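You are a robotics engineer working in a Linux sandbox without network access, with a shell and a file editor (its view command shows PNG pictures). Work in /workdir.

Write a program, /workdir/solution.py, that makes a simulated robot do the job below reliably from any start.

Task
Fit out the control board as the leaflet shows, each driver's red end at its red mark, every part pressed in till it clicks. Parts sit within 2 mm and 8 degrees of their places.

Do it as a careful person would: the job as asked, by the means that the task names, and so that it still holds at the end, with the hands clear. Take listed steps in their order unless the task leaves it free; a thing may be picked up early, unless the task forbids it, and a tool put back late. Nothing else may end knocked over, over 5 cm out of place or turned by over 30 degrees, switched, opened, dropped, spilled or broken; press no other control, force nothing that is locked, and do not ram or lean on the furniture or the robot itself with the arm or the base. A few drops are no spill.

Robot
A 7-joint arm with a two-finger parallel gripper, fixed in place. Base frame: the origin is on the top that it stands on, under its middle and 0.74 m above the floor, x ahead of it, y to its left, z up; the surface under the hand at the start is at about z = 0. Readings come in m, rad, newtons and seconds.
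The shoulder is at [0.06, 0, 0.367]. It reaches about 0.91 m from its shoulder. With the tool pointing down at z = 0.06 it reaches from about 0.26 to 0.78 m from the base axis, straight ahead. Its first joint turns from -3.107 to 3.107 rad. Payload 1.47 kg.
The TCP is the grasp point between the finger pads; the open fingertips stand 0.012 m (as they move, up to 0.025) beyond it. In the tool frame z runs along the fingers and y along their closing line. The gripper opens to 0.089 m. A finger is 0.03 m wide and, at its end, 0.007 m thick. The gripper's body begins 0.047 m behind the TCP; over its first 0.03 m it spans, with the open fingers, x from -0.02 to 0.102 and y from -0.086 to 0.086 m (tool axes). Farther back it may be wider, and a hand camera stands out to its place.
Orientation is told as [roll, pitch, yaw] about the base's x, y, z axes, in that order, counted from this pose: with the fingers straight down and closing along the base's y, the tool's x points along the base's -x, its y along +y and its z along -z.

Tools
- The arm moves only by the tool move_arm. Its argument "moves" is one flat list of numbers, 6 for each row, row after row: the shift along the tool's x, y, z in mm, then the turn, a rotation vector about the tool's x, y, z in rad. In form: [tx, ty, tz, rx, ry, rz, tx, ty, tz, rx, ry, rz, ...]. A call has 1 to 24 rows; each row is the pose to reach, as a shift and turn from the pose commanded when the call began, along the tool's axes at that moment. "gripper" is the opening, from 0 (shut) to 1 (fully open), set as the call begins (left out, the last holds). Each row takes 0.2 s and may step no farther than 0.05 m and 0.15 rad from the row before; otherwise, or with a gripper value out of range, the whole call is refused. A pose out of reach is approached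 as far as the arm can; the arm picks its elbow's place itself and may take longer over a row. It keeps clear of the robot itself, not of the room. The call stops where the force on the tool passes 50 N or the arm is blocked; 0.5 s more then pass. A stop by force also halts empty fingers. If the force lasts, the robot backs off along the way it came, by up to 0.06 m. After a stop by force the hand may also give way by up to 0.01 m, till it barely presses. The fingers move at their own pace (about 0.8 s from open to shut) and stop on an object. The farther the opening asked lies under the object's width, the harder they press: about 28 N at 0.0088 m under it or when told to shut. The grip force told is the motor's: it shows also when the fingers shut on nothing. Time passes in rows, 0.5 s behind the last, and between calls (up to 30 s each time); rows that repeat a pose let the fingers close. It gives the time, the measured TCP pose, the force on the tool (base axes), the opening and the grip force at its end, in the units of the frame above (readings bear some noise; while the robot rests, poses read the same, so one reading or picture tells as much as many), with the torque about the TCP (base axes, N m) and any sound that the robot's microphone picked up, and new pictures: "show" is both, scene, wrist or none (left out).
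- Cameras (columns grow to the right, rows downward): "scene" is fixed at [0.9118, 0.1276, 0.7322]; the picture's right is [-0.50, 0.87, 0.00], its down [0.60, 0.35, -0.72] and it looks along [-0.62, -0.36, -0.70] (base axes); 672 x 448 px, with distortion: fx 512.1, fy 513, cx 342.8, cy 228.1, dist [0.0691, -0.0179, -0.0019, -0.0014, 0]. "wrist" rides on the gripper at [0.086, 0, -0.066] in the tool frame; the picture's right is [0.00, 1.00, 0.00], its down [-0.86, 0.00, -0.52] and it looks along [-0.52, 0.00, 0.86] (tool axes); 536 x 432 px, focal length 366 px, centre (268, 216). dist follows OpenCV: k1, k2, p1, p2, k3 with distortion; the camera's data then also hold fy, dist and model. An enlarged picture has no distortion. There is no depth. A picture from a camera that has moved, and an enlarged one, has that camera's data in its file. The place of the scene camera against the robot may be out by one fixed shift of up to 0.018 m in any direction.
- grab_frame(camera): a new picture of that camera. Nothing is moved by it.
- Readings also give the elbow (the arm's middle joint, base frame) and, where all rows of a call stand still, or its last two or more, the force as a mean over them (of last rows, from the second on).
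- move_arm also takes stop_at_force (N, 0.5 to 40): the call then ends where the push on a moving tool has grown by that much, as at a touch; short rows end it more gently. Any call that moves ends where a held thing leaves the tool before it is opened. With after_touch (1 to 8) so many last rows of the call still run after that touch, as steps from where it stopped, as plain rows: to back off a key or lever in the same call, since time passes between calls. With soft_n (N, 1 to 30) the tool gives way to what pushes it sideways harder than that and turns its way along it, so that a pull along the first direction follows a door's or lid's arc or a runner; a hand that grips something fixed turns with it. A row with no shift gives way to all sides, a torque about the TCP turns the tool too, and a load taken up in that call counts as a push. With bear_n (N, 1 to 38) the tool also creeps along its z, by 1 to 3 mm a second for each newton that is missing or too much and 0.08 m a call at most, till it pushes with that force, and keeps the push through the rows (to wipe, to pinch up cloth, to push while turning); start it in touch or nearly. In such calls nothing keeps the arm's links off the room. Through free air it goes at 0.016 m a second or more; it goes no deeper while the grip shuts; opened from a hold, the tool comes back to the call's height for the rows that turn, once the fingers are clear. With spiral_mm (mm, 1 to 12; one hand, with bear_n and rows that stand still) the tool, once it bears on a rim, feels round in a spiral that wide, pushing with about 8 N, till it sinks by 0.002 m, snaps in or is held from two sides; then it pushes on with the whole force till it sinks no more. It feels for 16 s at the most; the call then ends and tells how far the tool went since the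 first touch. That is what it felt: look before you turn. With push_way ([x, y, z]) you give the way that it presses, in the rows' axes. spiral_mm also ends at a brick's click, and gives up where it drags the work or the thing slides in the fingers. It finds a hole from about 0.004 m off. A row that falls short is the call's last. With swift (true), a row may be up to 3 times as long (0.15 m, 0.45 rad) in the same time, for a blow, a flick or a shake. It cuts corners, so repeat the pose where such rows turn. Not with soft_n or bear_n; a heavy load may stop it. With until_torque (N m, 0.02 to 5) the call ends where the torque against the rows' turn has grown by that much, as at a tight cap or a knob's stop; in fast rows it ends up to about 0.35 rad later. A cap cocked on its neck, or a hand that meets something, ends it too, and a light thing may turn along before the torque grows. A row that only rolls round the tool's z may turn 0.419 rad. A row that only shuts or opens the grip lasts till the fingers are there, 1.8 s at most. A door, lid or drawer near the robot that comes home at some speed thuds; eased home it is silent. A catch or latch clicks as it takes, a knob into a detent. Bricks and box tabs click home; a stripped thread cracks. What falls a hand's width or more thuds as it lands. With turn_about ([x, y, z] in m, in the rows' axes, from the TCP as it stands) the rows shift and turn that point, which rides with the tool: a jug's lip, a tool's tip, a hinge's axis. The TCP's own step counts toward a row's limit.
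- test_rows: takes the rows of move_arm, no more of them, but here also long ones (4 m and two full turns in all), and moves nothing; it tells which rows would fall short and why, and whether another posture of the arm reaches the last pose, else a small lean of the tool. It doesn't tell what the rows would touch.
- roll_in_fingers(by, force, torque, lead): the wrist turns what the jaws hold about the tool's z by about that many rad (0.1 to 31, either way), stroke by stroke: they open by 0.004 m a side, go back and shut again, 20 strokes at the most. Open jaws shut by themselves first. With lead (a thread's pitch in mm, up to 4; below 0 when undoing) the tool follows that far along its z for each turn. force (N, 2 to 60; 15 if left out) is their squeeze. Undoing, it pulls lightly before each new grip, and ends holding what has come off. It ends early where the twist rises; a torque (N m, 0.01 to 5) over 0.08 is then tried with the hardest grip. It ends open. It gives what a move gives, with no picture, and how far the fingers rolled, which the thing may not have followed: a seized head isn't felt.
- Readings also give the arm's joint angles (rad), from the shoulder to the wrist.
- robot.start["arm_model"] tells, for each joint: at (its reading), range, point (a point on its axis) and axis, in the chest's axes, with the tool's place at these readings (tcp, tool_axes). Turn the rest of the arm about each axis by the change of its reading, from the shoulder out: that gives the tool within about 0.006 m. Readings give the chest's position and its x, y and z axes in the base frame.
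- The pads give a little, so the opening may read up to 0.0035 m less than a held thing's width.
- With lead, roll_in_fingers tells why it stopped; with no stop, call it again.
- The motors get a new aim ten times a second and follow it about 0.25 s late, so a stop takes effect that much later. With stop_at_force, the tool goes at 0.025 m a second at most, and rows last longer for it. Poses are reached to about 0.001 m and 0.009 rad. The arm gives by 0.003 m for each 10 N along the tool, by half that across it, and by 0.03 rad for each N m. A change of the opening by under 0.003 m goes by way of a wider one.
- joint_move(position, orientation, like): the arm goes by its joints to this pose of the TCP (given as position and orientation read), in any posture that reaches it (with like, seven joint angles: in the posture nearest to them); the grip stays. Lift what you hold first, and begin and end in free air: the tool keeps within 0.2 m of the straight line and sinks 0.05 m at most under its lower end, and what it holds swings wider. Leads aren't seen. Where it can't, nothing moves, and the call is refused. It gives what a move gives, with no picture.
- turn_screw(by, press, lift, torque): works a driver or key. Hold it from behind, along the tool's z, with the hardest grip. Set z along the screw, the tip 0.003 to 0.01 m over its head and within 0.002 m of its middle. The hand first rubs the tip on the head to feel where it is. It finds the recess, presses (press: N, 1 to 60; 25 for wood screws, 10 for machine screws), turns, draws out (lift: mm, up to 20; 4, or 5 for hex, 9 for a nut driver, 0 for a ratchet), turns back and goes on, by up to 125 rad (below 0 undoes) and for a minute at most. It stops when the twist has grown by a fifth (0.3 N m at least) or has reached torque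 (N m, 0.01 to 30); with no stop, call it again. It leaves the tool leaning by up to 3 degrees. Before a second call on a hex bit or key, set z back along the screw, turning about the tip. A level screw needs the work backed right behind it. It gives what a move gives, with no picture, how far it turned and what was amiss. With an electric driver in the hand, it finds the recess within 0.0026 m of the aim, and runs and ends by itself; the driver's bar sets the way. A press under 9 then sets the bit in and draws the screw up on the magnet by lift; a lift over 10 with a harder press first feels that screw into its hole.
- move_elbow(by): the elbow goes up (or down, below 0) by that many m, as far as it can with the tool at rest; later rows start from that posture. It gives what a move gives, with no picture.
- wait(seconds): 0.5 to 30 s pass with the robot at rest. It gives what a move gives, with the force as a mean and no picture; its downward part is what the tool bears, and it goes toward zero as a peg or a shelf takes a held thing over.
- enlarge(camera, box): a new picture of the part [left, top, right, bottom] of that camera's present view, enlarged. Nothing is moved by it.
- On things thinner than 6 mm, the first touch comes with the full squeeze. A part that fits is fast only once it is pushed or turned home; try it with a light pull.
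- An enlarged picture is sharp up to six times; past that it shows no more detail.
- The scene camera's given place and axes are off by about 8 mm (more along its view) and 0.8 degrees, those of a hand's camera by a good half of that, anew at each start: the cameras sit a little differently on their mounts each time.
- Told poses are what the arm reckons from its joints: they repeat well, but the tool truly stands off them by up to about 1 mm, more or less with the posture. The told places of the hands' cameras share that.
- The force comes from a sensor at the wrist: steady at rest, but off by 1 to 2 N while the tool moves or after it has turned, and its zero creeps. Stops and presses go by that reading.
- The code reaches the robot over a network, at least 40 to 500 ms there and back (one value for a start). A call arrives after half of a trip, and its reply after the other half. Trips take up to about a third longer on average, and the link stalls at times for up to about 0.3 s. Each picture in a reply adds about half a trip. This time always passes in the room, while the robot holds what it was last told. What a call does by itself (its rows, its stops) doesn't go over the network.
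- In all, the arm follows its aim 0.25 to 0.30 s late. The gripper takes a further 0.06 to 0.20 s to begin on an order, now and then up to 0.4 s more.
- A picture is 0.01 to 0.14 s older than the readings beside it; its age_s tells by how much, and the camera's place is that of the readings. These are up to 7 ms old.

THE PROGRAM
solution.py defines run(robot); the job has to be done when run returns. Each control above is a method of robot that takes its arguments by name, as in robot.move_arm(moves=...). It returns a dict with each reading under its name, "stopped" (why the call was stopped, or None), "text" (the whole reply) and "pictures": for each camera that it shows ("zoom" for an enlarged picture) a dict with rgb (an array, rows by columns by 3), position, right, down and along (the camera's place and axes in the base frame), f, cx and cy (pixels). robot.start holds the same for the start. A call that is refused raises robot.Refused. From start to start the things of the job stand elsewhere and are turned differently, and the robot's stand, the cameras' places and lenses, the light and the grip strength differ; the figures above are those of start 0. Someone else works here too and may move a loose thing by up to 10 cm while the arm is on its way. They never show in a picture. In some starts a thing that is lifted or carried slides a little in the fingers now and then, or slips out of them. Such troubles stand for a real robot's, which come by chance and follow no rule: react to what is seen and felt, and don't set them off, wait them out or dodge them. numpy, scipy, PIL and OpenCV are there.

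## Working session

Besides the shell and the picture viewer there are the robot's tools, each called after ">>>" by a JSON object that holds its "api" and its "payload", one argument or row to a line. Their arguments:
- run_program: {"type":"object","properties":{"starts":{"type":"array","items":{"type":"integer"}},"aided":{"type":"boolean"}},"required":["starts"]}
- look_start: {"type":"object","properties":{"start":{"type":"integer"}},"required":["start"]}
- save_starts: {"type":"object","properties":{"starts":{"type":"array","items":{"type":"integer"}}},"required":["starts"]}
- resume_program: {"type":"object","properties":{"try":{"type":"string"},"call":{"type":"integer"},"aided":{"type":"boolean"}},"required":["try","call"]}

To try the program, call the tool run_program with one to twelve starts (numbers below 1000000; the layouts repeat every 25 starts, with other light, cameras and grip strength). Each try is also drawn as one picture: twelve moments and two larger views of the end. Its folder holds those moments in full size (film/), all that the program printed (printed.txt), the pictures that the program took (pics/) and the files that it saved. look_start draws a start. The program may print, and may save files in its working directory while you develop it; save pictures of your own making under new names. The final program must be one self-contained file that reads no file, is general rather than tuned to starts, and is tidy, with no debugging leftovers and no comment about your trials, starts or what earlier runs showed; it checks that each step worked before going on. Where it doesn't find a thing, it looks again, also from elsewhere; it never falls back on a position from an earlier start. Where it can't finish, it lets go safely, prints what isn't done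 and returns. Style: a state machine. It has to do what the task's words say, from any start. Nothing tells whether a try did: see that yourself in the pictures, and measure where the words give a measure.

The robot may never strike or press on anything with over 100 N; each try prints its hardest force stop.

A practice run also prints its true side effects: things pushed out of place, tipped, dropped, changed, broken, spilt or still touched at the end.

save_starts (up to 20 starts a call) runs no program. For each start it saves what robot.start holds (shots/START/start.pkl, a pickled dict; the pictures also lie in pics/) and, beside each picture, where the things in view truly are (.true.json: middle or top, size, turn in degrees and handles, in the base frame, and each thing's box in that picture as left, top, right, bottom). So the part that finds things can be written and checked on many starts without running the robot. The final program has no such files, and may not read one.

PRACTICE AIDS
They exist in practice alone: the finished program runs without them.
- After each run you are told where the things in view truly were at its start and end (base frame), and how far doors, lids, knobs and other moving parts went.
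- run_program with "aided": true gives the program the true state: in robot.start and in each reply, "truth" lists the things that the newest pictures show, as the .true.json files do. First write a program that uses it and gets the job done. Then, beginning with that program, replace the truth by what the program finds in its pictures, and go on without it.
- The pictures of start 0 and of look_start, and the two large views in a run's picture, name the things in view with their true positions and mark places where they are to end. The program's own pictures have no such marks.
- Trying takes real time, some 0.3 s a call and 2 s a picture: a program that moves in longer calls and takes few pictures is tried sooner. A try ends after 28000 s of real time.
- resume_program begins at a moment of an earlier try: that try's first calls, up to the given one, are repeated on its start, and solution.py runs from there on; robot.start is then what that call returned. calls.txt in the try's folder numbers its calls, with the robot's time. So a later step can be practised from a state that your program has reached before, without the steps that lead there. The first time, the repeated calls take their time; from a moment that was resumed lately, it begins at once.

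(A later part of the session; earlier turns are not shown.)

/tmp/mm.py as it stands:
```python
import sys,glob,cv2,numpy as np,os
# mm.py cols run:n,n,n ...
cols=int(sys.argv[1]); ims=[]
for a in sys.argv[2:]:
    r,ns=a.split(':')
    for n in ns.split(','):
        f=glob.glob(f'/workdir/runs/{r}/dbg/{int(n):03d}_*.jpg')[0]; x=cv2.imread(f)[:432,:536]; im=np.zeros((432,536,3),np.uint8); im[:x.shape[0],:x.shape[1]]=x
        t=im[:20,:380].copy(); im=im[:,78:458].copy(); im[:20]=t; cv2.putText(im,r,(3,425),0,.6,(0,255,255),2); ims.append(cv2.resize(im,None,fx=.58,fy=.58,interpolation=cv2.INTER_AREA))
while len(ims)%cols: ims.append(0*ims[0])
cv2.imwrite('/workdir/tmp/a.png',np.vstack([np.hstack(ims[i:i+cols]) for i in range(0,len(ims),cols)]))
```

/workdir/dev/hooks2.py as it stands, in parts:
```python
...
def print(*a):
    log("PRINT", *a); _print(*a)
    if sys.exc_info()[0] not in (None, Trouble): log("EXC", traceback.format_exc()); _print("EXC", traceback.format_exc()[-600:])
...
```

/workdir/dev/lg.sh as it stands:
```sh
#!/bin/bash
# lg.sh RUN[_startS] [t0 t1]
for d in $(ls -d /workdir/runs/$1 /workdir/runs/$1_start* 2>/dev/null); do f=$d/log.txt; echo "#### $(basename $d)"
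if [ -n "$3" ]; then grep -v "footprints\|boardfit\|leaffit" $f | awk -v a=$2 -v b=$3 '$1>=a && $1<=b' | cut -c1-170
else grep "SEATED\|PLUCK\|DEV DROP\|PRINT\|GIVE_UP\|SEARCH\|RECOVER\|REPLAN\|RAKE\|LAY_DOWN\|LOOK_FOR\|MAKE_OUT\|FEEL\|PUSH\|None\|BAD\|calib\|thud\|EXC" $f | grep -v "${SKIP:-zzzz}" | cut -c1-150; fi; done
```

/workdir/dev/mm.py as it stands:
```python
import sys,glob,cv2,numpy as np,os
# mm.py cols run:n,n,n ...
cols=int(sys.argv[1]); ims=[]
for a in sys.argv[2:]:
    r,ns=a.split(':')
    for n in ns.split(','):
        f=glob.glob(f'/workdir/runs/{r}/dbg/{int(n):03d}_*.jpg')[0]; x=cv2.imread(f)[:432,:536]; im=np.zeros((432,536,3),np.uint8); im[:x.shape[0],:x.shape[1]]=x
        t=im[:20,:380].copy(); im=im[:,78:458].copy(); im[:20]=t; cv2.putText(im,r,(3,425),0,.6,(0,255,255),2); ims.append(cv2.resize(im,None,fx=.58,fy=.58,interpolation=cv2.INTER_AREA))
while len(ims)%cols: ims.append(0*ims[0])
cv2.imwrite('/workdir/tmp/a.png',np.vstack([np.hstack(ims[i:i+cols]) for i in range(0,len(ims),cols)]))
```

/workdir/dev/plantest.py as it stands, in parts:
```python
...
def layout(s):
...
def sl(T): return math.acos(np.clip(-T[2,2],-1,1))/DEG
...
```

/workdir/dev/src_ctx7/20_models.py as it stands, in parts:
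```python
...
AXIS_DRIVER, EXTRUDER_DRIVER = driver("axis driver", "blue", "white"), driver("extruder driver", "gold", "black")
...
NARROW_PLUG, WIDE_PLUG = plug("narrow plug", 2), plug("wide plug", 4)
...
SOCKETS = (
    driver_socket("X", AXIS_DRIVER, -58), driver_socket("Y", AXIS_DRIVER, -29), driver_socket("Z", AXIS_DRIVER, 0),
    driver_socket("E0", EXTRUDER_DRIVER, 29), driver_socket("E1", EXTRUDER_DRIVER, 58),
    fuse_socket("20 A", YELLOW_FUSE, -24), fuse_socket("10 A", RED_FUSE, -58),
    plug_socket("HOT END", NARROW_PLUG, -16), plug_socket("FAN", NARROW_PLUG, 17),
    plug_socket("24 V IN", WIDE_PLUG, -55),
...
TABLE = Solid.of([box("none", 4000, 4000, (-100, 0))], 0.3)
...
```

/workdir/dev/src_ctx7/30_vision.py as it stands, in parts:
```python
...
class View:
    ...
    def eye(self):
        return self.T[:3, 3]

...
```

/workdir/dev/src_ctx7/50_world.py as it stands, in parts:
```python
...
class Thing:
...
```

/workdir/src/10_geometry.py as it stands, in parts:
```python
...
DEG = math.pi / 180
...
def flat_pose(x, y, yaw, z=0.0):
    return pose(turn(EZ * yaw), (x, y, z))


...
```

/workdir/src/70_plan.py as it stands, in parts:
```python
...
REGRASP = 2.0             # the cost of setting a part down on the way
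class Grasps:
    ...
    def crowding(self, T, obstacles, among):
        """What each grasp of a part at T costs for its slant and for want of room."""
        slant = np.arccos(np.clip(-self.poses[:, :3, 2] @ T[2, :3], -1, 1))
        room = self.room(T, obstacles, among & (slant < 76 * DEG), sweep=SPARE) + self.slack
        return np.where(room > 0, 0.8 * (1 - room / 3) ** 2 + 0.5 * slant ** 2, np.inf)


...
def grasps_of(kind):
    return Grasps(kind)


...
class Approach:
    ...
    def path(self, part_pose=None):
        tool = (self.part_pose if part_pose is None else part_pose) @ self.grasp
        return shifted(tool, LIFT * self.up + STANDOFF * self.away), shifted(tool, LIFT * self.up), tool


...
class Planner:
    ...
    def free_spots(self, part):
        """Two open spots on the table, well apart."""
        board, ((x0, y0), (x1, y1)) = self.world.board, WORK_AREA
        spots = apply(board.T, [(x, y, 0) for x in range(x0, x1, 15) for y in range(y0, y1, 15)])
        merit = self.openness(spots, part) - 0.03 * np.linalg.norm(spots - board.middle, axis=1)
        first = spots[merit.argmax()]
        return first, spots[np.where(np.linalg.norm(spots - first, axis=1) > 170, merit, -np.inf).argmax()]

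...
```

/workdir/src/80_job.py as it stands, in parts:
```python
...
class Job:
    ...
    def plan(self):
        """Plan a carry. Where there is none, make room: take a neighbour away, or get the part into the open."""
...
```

View /workdir/tmp/a.png

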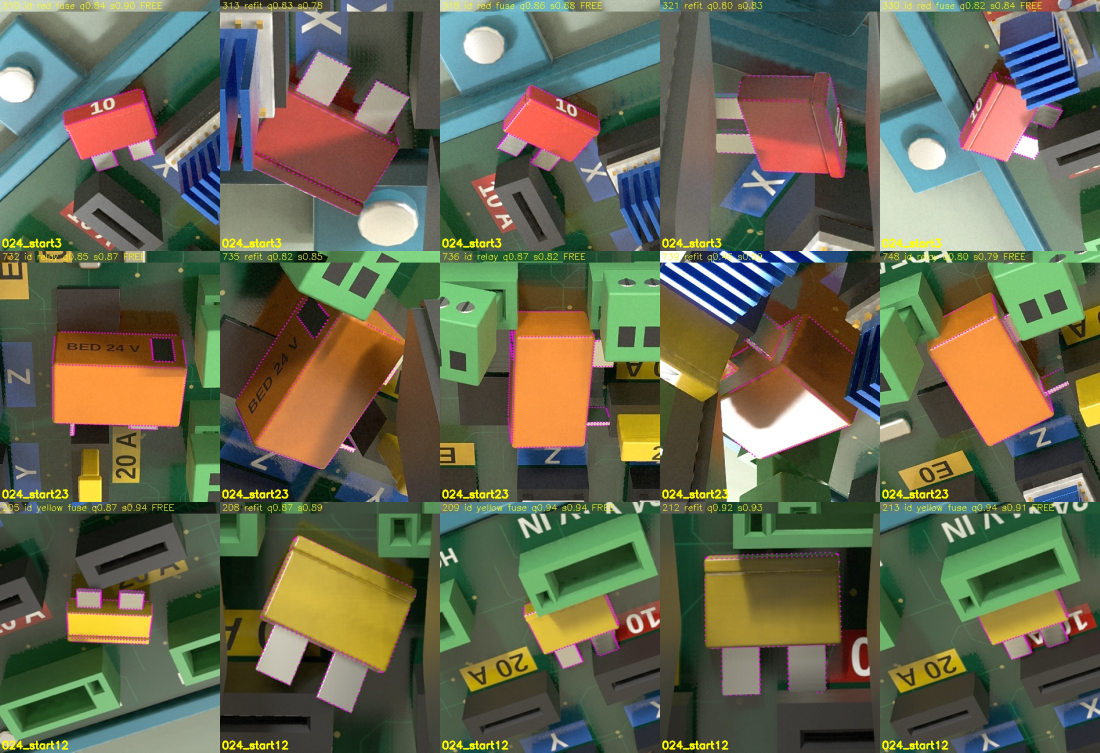

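```bash
cd /workdir; show(){ awk -v k="DEV DROP $2" 'index($0,k){f=1} f{print} f&&/GIVE_UP/{exit}' runs/024_start$1/log.txt | grep -v "footpr\|boardfit\|scan:\|== [^LGS]\|PRINT\|grip #\|PRESS\|board here\|refit" | cut -c1-128 | sed -n "$3"; }; show 20 "Y" 14,46p; echo; show 20 "24 V IN" 1,22p; echo; show 1 "24 V IN" 1,24p
```

```text
  391   #67 id axis driver mid [ 628.  -323.3    7. ] yaw -130 tilt 99 q 0.90 s 0.88 (free 0.92 0.93 low -1.4) rest d 170 3.5s
  392   plan axis driver None 1.3s
  396   plan narrow plug w13.2 slant 30>30 final False to [ 254. -283.    8.] grip [18.   0.  24.6] 3.6s
  402   #69 id narrow plug mid [ 649.9 -337.5    7.5] yaw -4 tilt 90 q 0.86 s 0.85 (free 0.87 0.87 low -0.4) rest d 171 3.2s
  405   plan narrow plug w13.2 slant 30>30 final False to [ 254. -283.    8.] grip [18.   0.  24.6] 2.5s
  413    fingers 0.0 -> 13.2 F [ 0.5 -0.2  0.3]
  421 == SET_DOWN Y t316
  425    ! t321 [ 252.4 -281.    37.9] F [0.  0.4 0.6] stopped in row 10: force
  431   #75 id axis driver mid [ 627.5 -323.1    7. ] yaw -130 tilt 99 q 0.90 s 0.89 (free 0.92 0.92 low -1.2) rest d 171 1.4s
  434   plan axis driver w13.9 slant 6>6 final False to [ 457. -338.    8.] grip [23.2  1.6 19.4] 3.3s
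  442    fingers 0.0 -> 13.9 F [0.2 0.  0.1]
  449 == SET_DOWN Y t351
  452    ! t357 [ 443.4 -322.7   27.7] F [0.1 0.  0.4] stopped in row 10: force
  459   #81 id axis driver mid [ 454.  -334.9    7. ] yaw -45 tilt 99 q 0.79 s 0.90 (free 0.83 0.92 low -1.1) rest d 165 3.0s
  462   plan axis driver w13.9 slant 62>38 final False to [ 453. -333.    6.] grip [-2.6  1.6 36.1] 2.8s
  473    fingers 0.0 -> 13.9 F [ 0.3  0.1 -0.1]
  479   plan axis driver w13.9 slant -1>34 final False to [ 453. -333.    6.] grip [-2.7  1.  36.8] 3.7s
  490 == SET_DOWN Y t394
  493    ! t400 [ 475.8 -331.3   34.4] F [-0.1  0.1  0.3] stopped in row 10: force
  500   #88 id axis driver mid [ 454.8 -333.7   11.3] yaw -180 tilt 0 q 0.82 s 0.90 (free 0.85 0.94 low -1.2) rest d 174 1.9s
  502   plan axis driver w13.9 slant 0>0 final True to [ 522. -173.   18.] grip [ 0.   1.6 31.9] 2.2s
  507    fingers 0.0 -> 13.9 F [ 0.1 -0.3  0.1]
  525    ! t440 [ 520.6 -173.2   50.5] F [ 1.3 -0.5 -2.1] heard: snap stopped in row 16: force
  527 CLICK Y cam -179 [0.41 -0.09 0.37 | -0.1 -0.0 -0.0] pokes 0
  531 SEATED Y pokes 0 carries 6 [0.28 0.16 0.93 | -0.2 0.1 0.2] True
  537   #102 id axis driver mid [ 366.2 -314.9    9. ] yaw -167 tilt 110 q 0.88 s 0.85 (free 0.89 0.85 low -0.5) rest d 165 3.1s
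  538   plan axis driver None 1.8s
  551   #104 id axis driver mid [ 370.8 -293.9    8.8] yaw -160 tilt 110 q 0.91 s 0.90 (free 0.94 0.93 low -1.3) rest d 167 1.5s
  553   plan axis driver None 2.0s
  563   PLUCK plan axis driver w15.0 slant 2 10.2s
  573    fingers 0.0 -> 15.1 F [0.2 0.  0.2]
  575 == LAY_DOWN Z t500
  588    ! t520 [ 378.3 -301.1   29.5] F [ 0.  -0.5  0.8] stopped in row 11: force

 1756 DEV DROP 24 V IN [-52.65 -30.59 111.7 ]
 1758 == LOOK_FOR_IT 24 V IN t1867
 1770   #448 id STRAY wide plug mid [ 463.7 -196.9   17.4] yaw -44 tilt 83 q 0.76 s 0.68 (free 0.76 0.68 low 8.7) FREE d 314 10.
 1770 == SEARCH 24 V IN t1870
 1783   #450 id STRAY wide plug mid [ 463.7 -196.9   17.7] yaw -44 tilt 83 q 0.76 s 0.67 (free 0.76 0.67 low 9.0) FREE d 313 9.5
 1803   #453 id wide plug mid [ 470.7 -193.2   17.3] yaw -44 tilt 58 q 0.76 s 0.68 (free 0.76 0.68 low 8.9) FREE d 229 12.0s
 1813   #455 id wide plug mid [ 471.2 -195.    18.9] yaw 169 tilt 56 q 0.75 s 0.87 (free 0.75 0.87 low 5.3) FREE d 168 4.6s
 1814   plan wide plug None 0.8s
 1816   plan wide plug None 0.7s
 1821   PLUCK plan wide plug w20.0 slant 16 5.1s
 1833   #458 id STRAY wide plug mid [ 464.4 -199.7   20.4] yaw 84 tilt 109 q 0.71 s 0.55 (free 0.71 0.55 low 4.0) FREE d 171 4.6
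 1833 == SEARCH 24 V IN t1935
 1852   #460 id STRAY wide plug mid [ 463.2 -197.4   16.5] yaw -44 tilt 81 q 0.80 s 0.77 (free 0.80 0.77 low 7.6) FREE d 334 15.
 1868   #463 id STRAY narrow plug mid [ 471.2 -201.8   27.2] yaw -111 tilt 38 q 0.60 s 0.50 (free 0.60 0.50 low 16.3) FREE d 153
 1888   #467 id wide plug mid [ 464.9 -192.3   33.9] yaw -44 tilt 145 q 0.73 s 0.65 (free 0.73 0.65 low 20.2) FREE d 302 12.0s
 1897   #469 id STRAY wide plug mid [ 459.3 -197.7   16.2] yaw -166 tilt 104 q 0.68 s 0.64 (free 0.68 0.64 low 0.3) FREE d 187 4
 1897 == SEARCH 24 V IN t1987
 1913   #473 id STRAY wide plug mid [ 464.4 -185.5    8.1] yaw -43 tilt 69 q 0.66 s 0.47 (free 0.66 0.47 low -0.6) FREE d 197 7.
 1925   #475 id STRAY wide plug mid [ 471.1 -193.6   18.9] yaw -45 tilt 52 q 0.74 s 0.55 (free 0.74 0.55 low 9.6) FREE d 241 7.4
 1952   #483 id STRAY relay mid [294.1 211.7  15.9] yaw 23 tilt 146 q 0.48 s 0.21 (free 0.48 0.21 low 1.1) FREE d 272 9.7s
 1963   #485 id STRAY axis driver mid [208.6  78.8   9.9] yaw 129 tilt 33 q 0.43 s 0.15 (free 0.43 0.15 low -6.0) FREE d 310 5.2
 1981 == SEARCH 24 V IN t2077

 1820 DEV DROP 24 V IN [-69.16 -20.08 115.15]
 1822 == LOOK_FOR_IT 24 V IN t1887
 1828   #395 id wide plug mid [270.4  84.   20. ] yaw 126 tilt 117 q 0.82 s 0.80 (free 0.82 0.80 low 8.6) FREE d 329 2.0s
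 1838   #397 id STRAY narrow plug mid [249.2  86.   20.3] yaw -135 tilt 146 q 0.70 s 0.64 (free 0.70 0.64 low 7.6) FREE d 168 7.
 1848   #398 id STRAY narrow plug mid [249.3  86.6  20.9] yaw -135 tilt 146 q 0.70 s 0.60 (free 0.70 0.60 low 8.2) FREE d 168 10
 1865   #400 id wide plug mid [270.4  84.2  21.7] yaw 125 tilt 113 q 0.58 s 0.66 (free 0.58 0.66 low 10.7) FREE d 165 13.0s
 1866   plan wide plug None 1.1s
 1867   plan red fuse None 0.3s
 1868   plan wide plug None 1.4s
 1868   plan red fuse None 0.5s
 1875   PLUCK plan wide plug w23.0 slant 12 6.7s
 1887    fingers 0.0 -> 12.8 F [ 0.1  0.3 12.3]
 1905   #404 id wide plug mid [273.   84.1  22.3] yaw 125 tilt 129 q 0.59 s 0.65 (free 0.59 0.65 low 10.0) FREE d 166 13.6s
 1906   plan wide plug None 0.8s
 1906   plan red fuse None 0.3s
 1907   plan wide plug None 0.8s
 1907   plan red fuse None 0.2s
 1912   PLUCK plan wide plug w23.0 slant 25 4.5s
 1933   #408 id STRAY wide plug mid [268.5  77.5  29.1] yaw 26 tilt 169 q 0.57 s 0.31 (free 0.57 0.31 low 17.2) FREE d 159 4.6s
 1941   #409 id STRAY wide plug mid [269.2  74.4  25.4] yaw -156 tilt 91 q 0.60 s 0.39 (free 0.60 0.39 low 13.8) FREE d 162 7.8s
 1945 == SEARCH 24 V IN t2003
 1950   #412 id red fuse mid [295.3  65.9  15.6] yaw 4 tilt 91 q 0.87 s 0.83 (free 0.87 0.83 low 12.3) FREE d 328 2.6s
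 1959   #413 id wide plug mid [270.2  81.2  11.3] yaw -68 tilt 48 q 0.76 s 0.69 (free 0.76 0.69 low 1.9) FREE d 339 8.6s
 1966   #415 id red fuse mid [294.8  65.8  12.8] yaw 4 tilt 88 q 0.87 s 0.88 (free 0.87 0.88 low 10.4) FREE d 154 2.2s
```

```bash
cd /workdir; python3 dev/mm.py 5 024_start20:102,104,448,453,455,458,460 024_start1:395,397,400; dev/lg.sh 024_start20 588 680 | grep " id \|plan\|== R" | cut -c1-130
```

```text
  595   #108 id axis driver mid [ 378.3 -292.8    9. ] yaw 179 tilt 110 q 0.95 s 0.92 (free 0.96 0.94 low -1.6) rest d 316 2.9s
  604   #111 id axis driver mid [ 377.6 -292.6    8.8] yaw 178 tilt 110 q 0.86 s 0.85 (free 0.90 0.90 low -1.4) rest d 166 3.2s
  607   plan axis driver None 2.7s
  607 == RAKE Z t535
  619   #113 id axis driver mid [ 370.2 -310.7    8.8] yaw 180 tilt 110 q 0.89 s 0.84 (free 0.87 0.82 low -1.3) rest d 169 1.9s
  622   plan axis driver None 3.1s
  628   PLUCK plan axis driver w15.0 slant 0 5.7s
  628 == REACH Z t556
  660   #117 id axis driver mid [ 379.  -295.2    9. ] yaw -178 tilt 110 q 0.92 s 0.88 (free 0.93 0.92 low -2.8) rest d 322 1.3s
  666   #120 id axis driver mid [ 379.  -295.6    9. ] yaw -178 tilt 110 q 0.94 s 0.91 (free 0.95 0.92 low -1.0) rest d 172 1.3s
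  668   plan axis driver None 1.7s
  668 == RAKE Z t612
  680   #122 id axis driver mid [ 368.4 -306.     8.9] yaw -142 tilt 111 q 0.91 s 0.86 (free 0.93 0.90 low -1.8) rest d 172 1.3s
```

View /workdir/tmp/a.png

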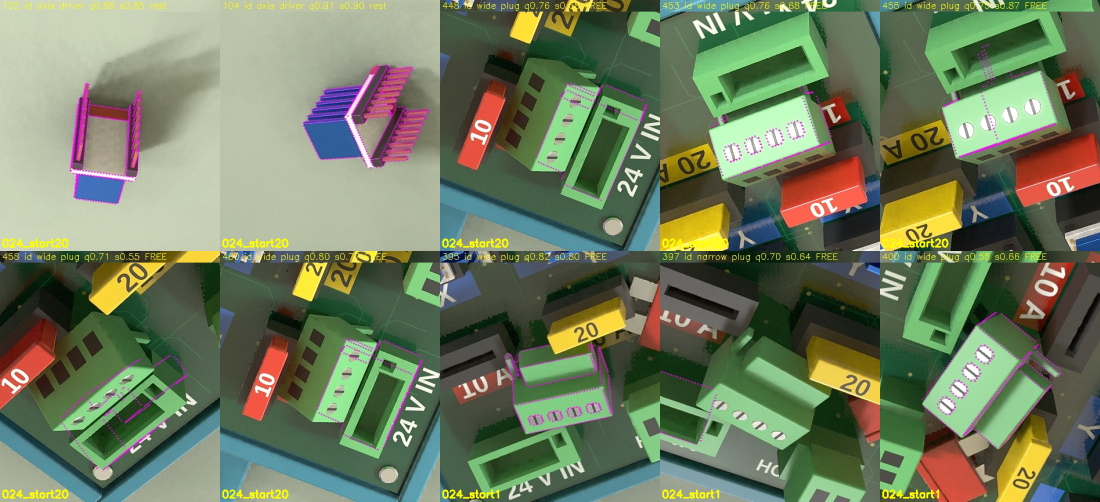

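```bash
cd /workdir; export OMP_NUM_THREADS=1 OPENBLAS_NUM_THREADS=1; for f in runs/0{18,19,20,21,22,23,24}_start*/log.txt; do awk -v r=$(basename $(dirname $f)) '/DEV DROP|PLUCK plan/{d=$1} /PRINT Trouble: (the part has slipped|the arm did not get)/{ if($1-d>45){f=1; t=$1} } f&&/ id /&&!/STRAY/{print r,t,$4,$5,$6,$7,$8,$9,$10,$11,$12,$13,$14; f=0}' $f; done 2>/dev/null | cut -c1-110; cat > dev/resttest.py <<'E'
__name__='x'; exec(open('/workdir/dev/plantest.py').read())
w=layout(int(sys.argv[1])); w.loose=[]; P=Planner(w)
for so in [SOCKETS[k] for k in (2,6,8,9,10,11)]:
    K=so.kind
    for rest,steady in K.rests:
        p=Thing(K,np.eye(4)); spot=P.free_spots(p)[0]; p.T=flat_pose(*spot[:2],0.7)@rest; w.loose=[p]; txt=''; t=time.time()
        for n in range(6):
            r=P.plan(p,so,REGRASP*(1+n/2))
            if r is None: txt+=' NONE'; break
            txt+=' w%.0f %.0f>%.0f'%(r.width,sl(r.taking.path()[2]),sl(r.leaving.path()[2]))+('' if r.final else '@t%.0f'%(180-sl(r.leaving.part_pose))); p.T=r.leaving.part_pose
            if r.final: break
        print(K.name,'up',rest[2,:3].round(2),'steady %.0f'%(steady/DEG),txt,'%.0fs'%(time.time()-t),flush=True)
E
python3 dev/resttest.py 20
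```

```text
018_start8 268 axis driver mid [300.6 258.4 23.8] yaw -91 tilt 29 q
018_start8 373 axis driver mid [400.4 491.8 11.5] yaw -105 tilt 0 q
019_start8 338 extruder driver mid [360.3 346. 11.5] yaw 17 tilt 0 q
019_start8 404 yellow fuse mid [408.8 -7.8 2.2] yaw -41 tilt 87 q
021_start9 888 stick mid [464.7 11.8 24.6] yaw -128 tilt 79 q 0.79
021_start9 988 stick mid [351.8 265. 11.5] yaw -2 tilt 54 q 0.80
022_start10 597 extruder driver mid [ 572.8 -163.7 24.5] yaw 164 tilt 90
022_start22 404 relay mid [559.5 -24.6 6.4] yaw -45 tilt 90 q 0.83
022_start24 1048 wide plug mid [242.1 349.8 7.4] yaw -56 tilt 90 q
024_start10 293 axis driver mid [500.5 8.6 11.4] yaw -119 tilt 0 q
024_start10 771 extruder driver mid [490.1 179.2 11.5] yaw -130 tilt 0 q
024_start23 483 axis driver mid [ 95. -349.2 9. ] yaw 119 tilt
024_start23 655 axis driver mid [ 64.6 -445. 7.2] yaw 101 tilt 99
024_start23 1204 extruder driver mid [ 173.5 -461.7 20.4] yaw -130 tilt 83
axis driver up [0. 0. 1.] steady 28  w11 0>0 1s
axis driver up [-0.    0.99 -0.12] steady 21  w15 37>60@t0 w11 0>0 2s
axis driver up [ 0.99  0.   -0.16] steady 27  w14 62>38@t0 w11 0>0 2s
axis driver up [-0.99  0.   -0.16] steady 27  w14 62>38@t0 w11 0>0 2s
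axis driver up [ 0.   -0.94 -0.35] steady 32  w11 5>5@t110 w11 65>45 3s
axis driver up [-0.  0. -1.] steady 28  w15 52>31@t97 w11 67>30@t0 w11 0>0 4s
red fuse up [0. 0. 1.] steady 2  w5 0>0 1s
red fuse up [0.   1.   0.06] steady 62  w19 4>4@t87 w19 72>15 2s
red fuse up [ 0.   -1.    0.06] steady 62  w19 4>4@t87 w19 72>15 2s
red fuse up [1. 0. 0.] steady 14  w5 67>23 1s
red fuse up [-1.  0.  0.] steady 14  w5 60>30 1s
red fuse up [-0.  0. -1.] steady 23  w5 68>23@t90 w5 67>23 2s
narrow plug up [0. 0. 1.] steady 12  w13 0>0 1s
narrow plug up [-0.57  0.54  0.62] steady 3  w13 52>0 0s
narrow plug up [0. 1. 0.] steady 31  w13 30>60@t0 w13 0>0 2s
narrow plug up [1. 0. 0.] steady 35  w15 30>60@t0 w13 0>0 2s
narrow plug up [ 0. -1.  0.] steady 32  w13 60>30@t0 w13 0>0 1s
narrow plug up [-1.  0.  0.] steady 34  w15 30>60@t0 w13 0>0 1s
narrow plug up [ 0.01  0.   -1.  ] steady 21  NONE 1s
wide plug up [0. 0. 1.] steady 12  w15 0>0 1s
wide plug up [0.   0.84 0.54] steady 3  w23 42>15 0s
wide plug up [0. 1. 0.] steady 29  w23 30>60@t0 w15 0>0 2s
wide plug up [1. 0. 0.] steady 21  w15 68>23 1s
wide plug up [ 0. -1.  0.] steady 30  w23 60>30@t0 w15 0>0 2s
wide plug up [-1.  0.  0.] steady 20  w15 60>30@t0 w15 0>0 2s
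wide plug up [ 0.01  0.   -1.  ] steady 8  w15 60>30@t90 w15 68>23 2s
relay up [0. 0. 1.] steady 7  w13 0>0 1s
relay up [-0.82  0.    0.57] steady 5  w13 55>0 0s
relay up [0.83 0.   0.56] steady 4  w13 56>0 0s
relay up [1. 0. 0.] steady 24  w13 68>23 1s
relay up [0. 1. 0.] steady 53  w29 30>60@t0 w13 0>0 1s
relay up [ 0. -1.  0.] steady 53  w29 60>30@t0 w13 0>0 1s
relay up [-1.  0.  0.] steady 24  w13 60>30@t0 w13 0>0 2s
relay up [ 0.  0. -1.] steady 37  w13 30>60@t90 w13 68>23 1s
stick up [0. 0. 1.] steady 5  w9 0>0 1s
stick up [1. 0. 0.] steady 26  w9 68>23 1s
stick up [0. 1. 0.] steady 64  w18 0>0@t90 w18 68>23 2s
stick up [ 0. -1.  0.] steady 64  w18 60>30 1s
stick up [-1.  0.  0.] steady 26  w9 60>30 1s
stick up [-0.  0. -1.] steady 13  w9 60>30@t90 w9 68>23 1s
```

```bash
cd /workdir; export OMP_NUM_THREADS=1 OPENBLAS_NUM_THREADS=1; cat > /tmp/t.py <<'E'
__name__='x'; exec(open('/workdir/dev/plantest.py').read())
for K in (NARROW_PLUG,AXIS_DRIVER,WIDE_PLUG):
    g=grasps_of(K); ok=[np.isfinite(g.crowding(flat_pose(400,0,0)@r,TABLE,True)) for r,_ in K.rests]
    print(K.name,[(r[2,:3].round(1).tolist(),round(s/DEG)) for r,s in K.rests]); print(np.array([[int((a&b).sum()) for a in ok] for b in ok]))
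E
python3 /tmp/t.py; sed -n 200,359p src/30_vision.py
```

```text
narrow plug [([0.0, 0.0, 1.0], 12), ([-0.6, 0.5, 0.6], 3), ([0.0, 1.0, 0.0], 31), ([1.0, 0.0, 0.0], 35), ([0.0, -1.0, 0.0], 32), ([-1.0, 0.0, 0.0], 34), ([0.0, 0.0, -1.0], 21)]
[[2186  215   13    9   12    9    0]
 [ 215  344   50    0    0   44    0]
 [  13   50  573    0    0    0    0]
 [   9    0    0  510    0    0    0]
 [  12    0    0    0  568    0    0]
 [   9   44    0    0    0  510    0]
 [   0    0    0    0    0    0  929]]
axis driver [([0.0, 0.0, 1.0], 28), ([-0.0, 1.0, -0.1], 21), ([1.0, 0.0, -0.2], 27), ([-1.0, 0.0, -0.2], 27), ([0.0, -0.9, -0.3], 32), ([-0.0, 0.0, -1.0], 28)]
[[2506    4    2    2    0    0]
 [   4  820    0    0    0   69]
 [   2    0  680    0    0   54]
 [   2    0    0  680    0   54]
 [   0    0    0    0  806  162]
 [   0   69   54   54  162 2164]]
wide plug [([0.0, 0.0, 1.0], 12), ([0.0, 0.8, 0.5], 3), ([0.0, 1.0, 0.0], 29), ([1.0, 0.0, 0.0], 21), ([0.0, -1.0, 0.0], 30), ([-1.0, 0.0, 0.0], 20), ([0.0, 0.0, -1.0], 8)]
[[2140  241   13   38   12   38    0]
 [ 241  761  312    0    0    0    0]
 [  13  312  573    0    0    0    0]
 [  38    0    0  798    0    0    7]
 [  12    0    0    0  566    0    0]
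 [  38    0    0    0    0  798    7]
 [   0    0    0    7    0    7  889]]

class Patch:
    """A square of a view about a point, resampled, for comparing areas of colour with a shape."""

    def __init__(self, view, middle, radius, cell):
        self.view, self.middle, self.cell = view, middle, cell
        self.pitch = cell * view.scale_at(middle)
        steps = np.arange(-round(radius / cell), round(radius / cell) + 1) * self.pitch
        self.uv = view.project(middle) + np.stack(np.meshgrid(steps, steps), -1)
        self.hsv = to_hsv(view.sample(self.uv, max(0.7, round(0.8 * self.pitch) / 2)))
        self.rays = view.rays(self.uv)
        self.hidden, backdrop = (x.reshape(self.uv.shape[:2]) for x in first_hit(view.hiding, view.eye, self.rays.reshape(-1, 3)))
        self.novel = 1 - likeness(self.hsv, backdrop)   # what the known things do not account for
        self.usable = view.shows(self.uv) & (self.hidden > (middle - view.eye) @ view.T[:3, 2])
        self.maps = {}

    def likeness(self, material):
        if material not in self.maps:
            self.maps[material] = likeness(self.hsv, material)
        return self.maps[material]

    def draw(self, shape, T):
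        """The materials that the shape would show: a window of the patch, and its labels."""
        cells = (self.view.project(apply(T, shape.corners.reshape(-1, 3))) - self.uv[0, 0]) / self.pitch
        x0, y0 = np.clip(np.floor(cells.min(0)), 0, len(self.uv) - 1).astype(int)
        x1, y1 = np.clip(np.ceil(cells.max(0)), 0, len(self.uv) - 1).astype(int) + 1
        window = np.s_[y0:y1, x0:x1]
        depth, hit, _ = shape.cast(apply(inverse(T), self.view.eye), self.rays[window].reshape(-1, 3) @ T[:3, :3])
        seen = np.isfinite(depth) & (depth < self.hidden[window].ravel())
        return window, np.where(seen, shape.material[hit], 0).reshape(y1 - y0, x1 - x0)

    def gain(self, material, colours):
        """What each cell speaks for showing this material rather than the background."""
        key = (material, colours)
        if key not in self.maps:
            claimed = np.max([self.likeness(c) for c in colours], axis=0)
            own = self.likeness(material)
            if COLOURED[material]:
                gain = own + claimed * self.novel - 1
            elif MATERIALS[material] == "metal":
                gain = 0 * own
            else:
                gain = 0.3 * (own * (1 - claimed) * (1 + self.novel) - 1)
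            self.maps[key] = (gain * self.usable).astype(np.float32)
        return self.maps[key]

    def slide(self, shape, T, colours):
        """Slide the shape over the patch to where it suits best. Gives its merit and pose."""
        window, labels = self.draw(shape, T)
        total = sum(cv2.matchTemplate(self.gain(m, colours), (labels == m).astype(np.float32), cv2.TM_CCORR)
                    for m in set(shape.material))
        _, merit, _, (x, y) = cv2.minMaxLoc(total)
        shift = self.view.T[:3, :2] @ [x - window[1].start, y - window[0].start] * self.cell
        return merit * self.cell ** 2, shifted(T, shift)

    def compare(self, shape, T, colours):
        """The merit of a pose (mm^2), and how well the area of the shape's own colour is matched (0 to 1)."""
        window, labels = self.draw(shape, T)
        merit = sum(self.gain(m, colours)[window][labels == m].sum() for m in set(shape.material))
        own = ((labels == colours[0]) & self.usable[window]).astype(np.uint8)
        near = cv2.dilate(np.pad(own, 6), np.ones((13, 13), np.uint8)) > 0
        seen = self.likeness(colours[0]) * self.usable
        beyond = np.pad(seen * self.novel, 6)[window[0].start:window[0].stop + 12, window[1].start:window[1].stop + 12]
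        excess = (beyond * near * np.pad(labels == 0, 6, constant_values=True)).sum()
        return merit * self.cell ** 2, (seen[window] * own).sum() / max(own.sum() + excess, 50 / self.cell ** 2)


def find_footprints(kind, views, centre, reach, yaws, cell=3.0):
    """Places where the views, laid flat, show the footprint of a kind: (score, pose), the best first."""
    material, level, granted, rectangles = FOOTPRINTS[kind]
    steps = np.arange(-reach, reach + 1, cell)
    grid = np.stack([*np.meshgrid(steps + centre[0], steps + centre[1]), np.full((len(steps),) * 2, level)], -1)
    total, count = np.zeros((2, len(steps), len(steps)), np.float32)
    for view in views:
        seen = view.sees(view.on_level(view.project(grid), 0), 2)
        total += seen * view.likeness(grid, material)
        count += seen
    evidence = 2 * np.where(count > 0, total / np.maximum(count, 1), np.float32(granted)) - 1
    spans = [(weight, *box(material, x, y, 0)[1:3]) for weight, x, y in rectangles]
    size = round(max(np.linalg.norm(np.maximum(np.abs(lo), np.abs(hi))) for _, lo, hi in spans) / cell)
    offsets = np.stack(np.meshgrid(*[np.arange(-size, size + 1) * cell] * 2), -1)
    scores = []
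    for yaw in yaws:
        local = offsets @ turn(EZ * yaw)[:2, :2]
        template = sum(weight * ramp(np.minimum(local - lo[:2], hi[:2] - local).min(-1), cell) for weight, lo, hi in spans)
        template /= np.abs(template).sum()
        scores.append(cv2.filter2D(evidence, -1, template.astype(np.float32), borderType=cv2.BORDER_REPLICATE))
    best, which = np.max(scores, 0), np.argmax(scores, 0)
    peaks = np.argwhere(best >= cv2.dilate(best, np.ones((9, 9), np.uint8)))
    peaks = sorted(map(tuple, peaks), key=lambda p: -best[p])[:12]
    return [(best[p], flat_pose(*grid[p][:2], yaws[which[p]])) for p in peaks]


def centred_leaflet(T, views):
    """A pose of the leaflet's face, slid along its foot to where the views show most paper."""
    x, z = np.meshgrid(np.arange(-500, 501, 2.0), np.arange(6, 60, 4.0))
    grid = apply(T, np.stack([x, 0 * x, z], -1))
    evidence = sum(view.sees(grid, 2) * (view.likeness(grid, "paper") - 0.4) for view in views).sum(0)
    width = round(LEAFLET.shape.high[0])
    return shifted(T, T[:3, 0] * x[0, np.convolve(evidence, np.ones(width), "same").argmax()])


def distinct(candidates, count, apart):
    """The best poses among these (merit, pose) whose orientations lie apart."""
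    kept = []
    for _, T in sorted(candidates, key=lambda c: -c[0]):
        if len(kept) < count and all(np.sum(T[:3, :3] * other[:3, :3]) < 1 + 2 * math.cos(apart) for other in kept):
            kept.append(T)
    return kept


class Match:
    """A pose of a part that has been fitted to a view, and how well it suits."""

    def __init__(self, kind, T, view, prior, reaches, anchor=None, limit=500, patch=None):
        self.kind, self.view = kind, view
        self.T, _, self.support, length = fit_edges(kind.shape, T, [view], prior, reaches, anchor, limit)
        patch = patch or Patch(view, apply(self.T, kind.shape.middle), kind.shape.radius + 3, 0.3)
        self.area, self.overlap = patch.compare(kind.shape, self.T, kind.colours)
        self.quality = self.overlap * (0.5 + 0.5 * self.support)
        self.found = self.support * length
        self.evidence = self.found / (length + 20)   # a few edges prove little
        self.merit = self.area + 170 * self.evidence
        self.good = self.support > 0.6 and self.quality + self.support > 1.15 or self.evidence > 0.75
        self.sure = self.quality > 0.68 and self.support > 0.79
        self.followed = self.good or self.support > 0.72   # enough for a part that was expected there


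def recognise(kind, view, middle, orientations, shakes=0):
    """The pose, near a point and near one of the orientations, in which a part suits the view best.
    Till one is sure, the best so far are shaken and fitted anew, so many times over."""
    shape, chance = kind.shape, np.random.default_rng(0)
    coarse, fine = (Patch(view, middle, shape.radius + 14, cell) for cell in (0.8, 0.35))
    slack, firm = stiffness((2, 2, 8), 0.2, view.T[:3, :3]), stiffness((1.5, 1.5, 5), 0.12, view.T[:3, :3])

    def slid(R, point):
        return coarse.slide(shape, pose(R, point - R @ shape.middle), kind.colours)

    def shaken(T):
        point = apply(T, shape.middle)
        return slid(turn(chance.normal(0, 0.2, 3)) @ T[:3, :3], point + chance.normal(0, 6) * unit(point - view.eye))[1]

    def roughly(T):
        T = fit_edges(kind.outline, T, [view], slack, (3, 2, 1.2, 0.8), limit=120)[0]
        match = Match(kind, T, view, firm, (0.8,), limit=120, patch=fine)
        return match.merit, match.T

    def best_of(poses):
        return max((Match(kind, T, view, firm, (1.0, 0.6, 0.35), patch=fine) for T in poses), key=lambda m: m.merit)

    rough = [roughly(T) for T in distinct([slid(R, middle) for R in orientations], 12, 0.3)]
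    for count in range(shakes + 1):
        if count:
            rough += [roughly(shaken(T @ twin)) for T in distinct(rough, 3, 0.4) for twin in 2 * kind.twins]
        best = best_of(distinct(rough, 4, 0.2))
        best = best_of(best.T @ twin for twin in kind.twins)
        if best.sure or best.support < 0.25 + 0.08 * count:
            break
        rough.append((best.merit, best.T))
    return best
```

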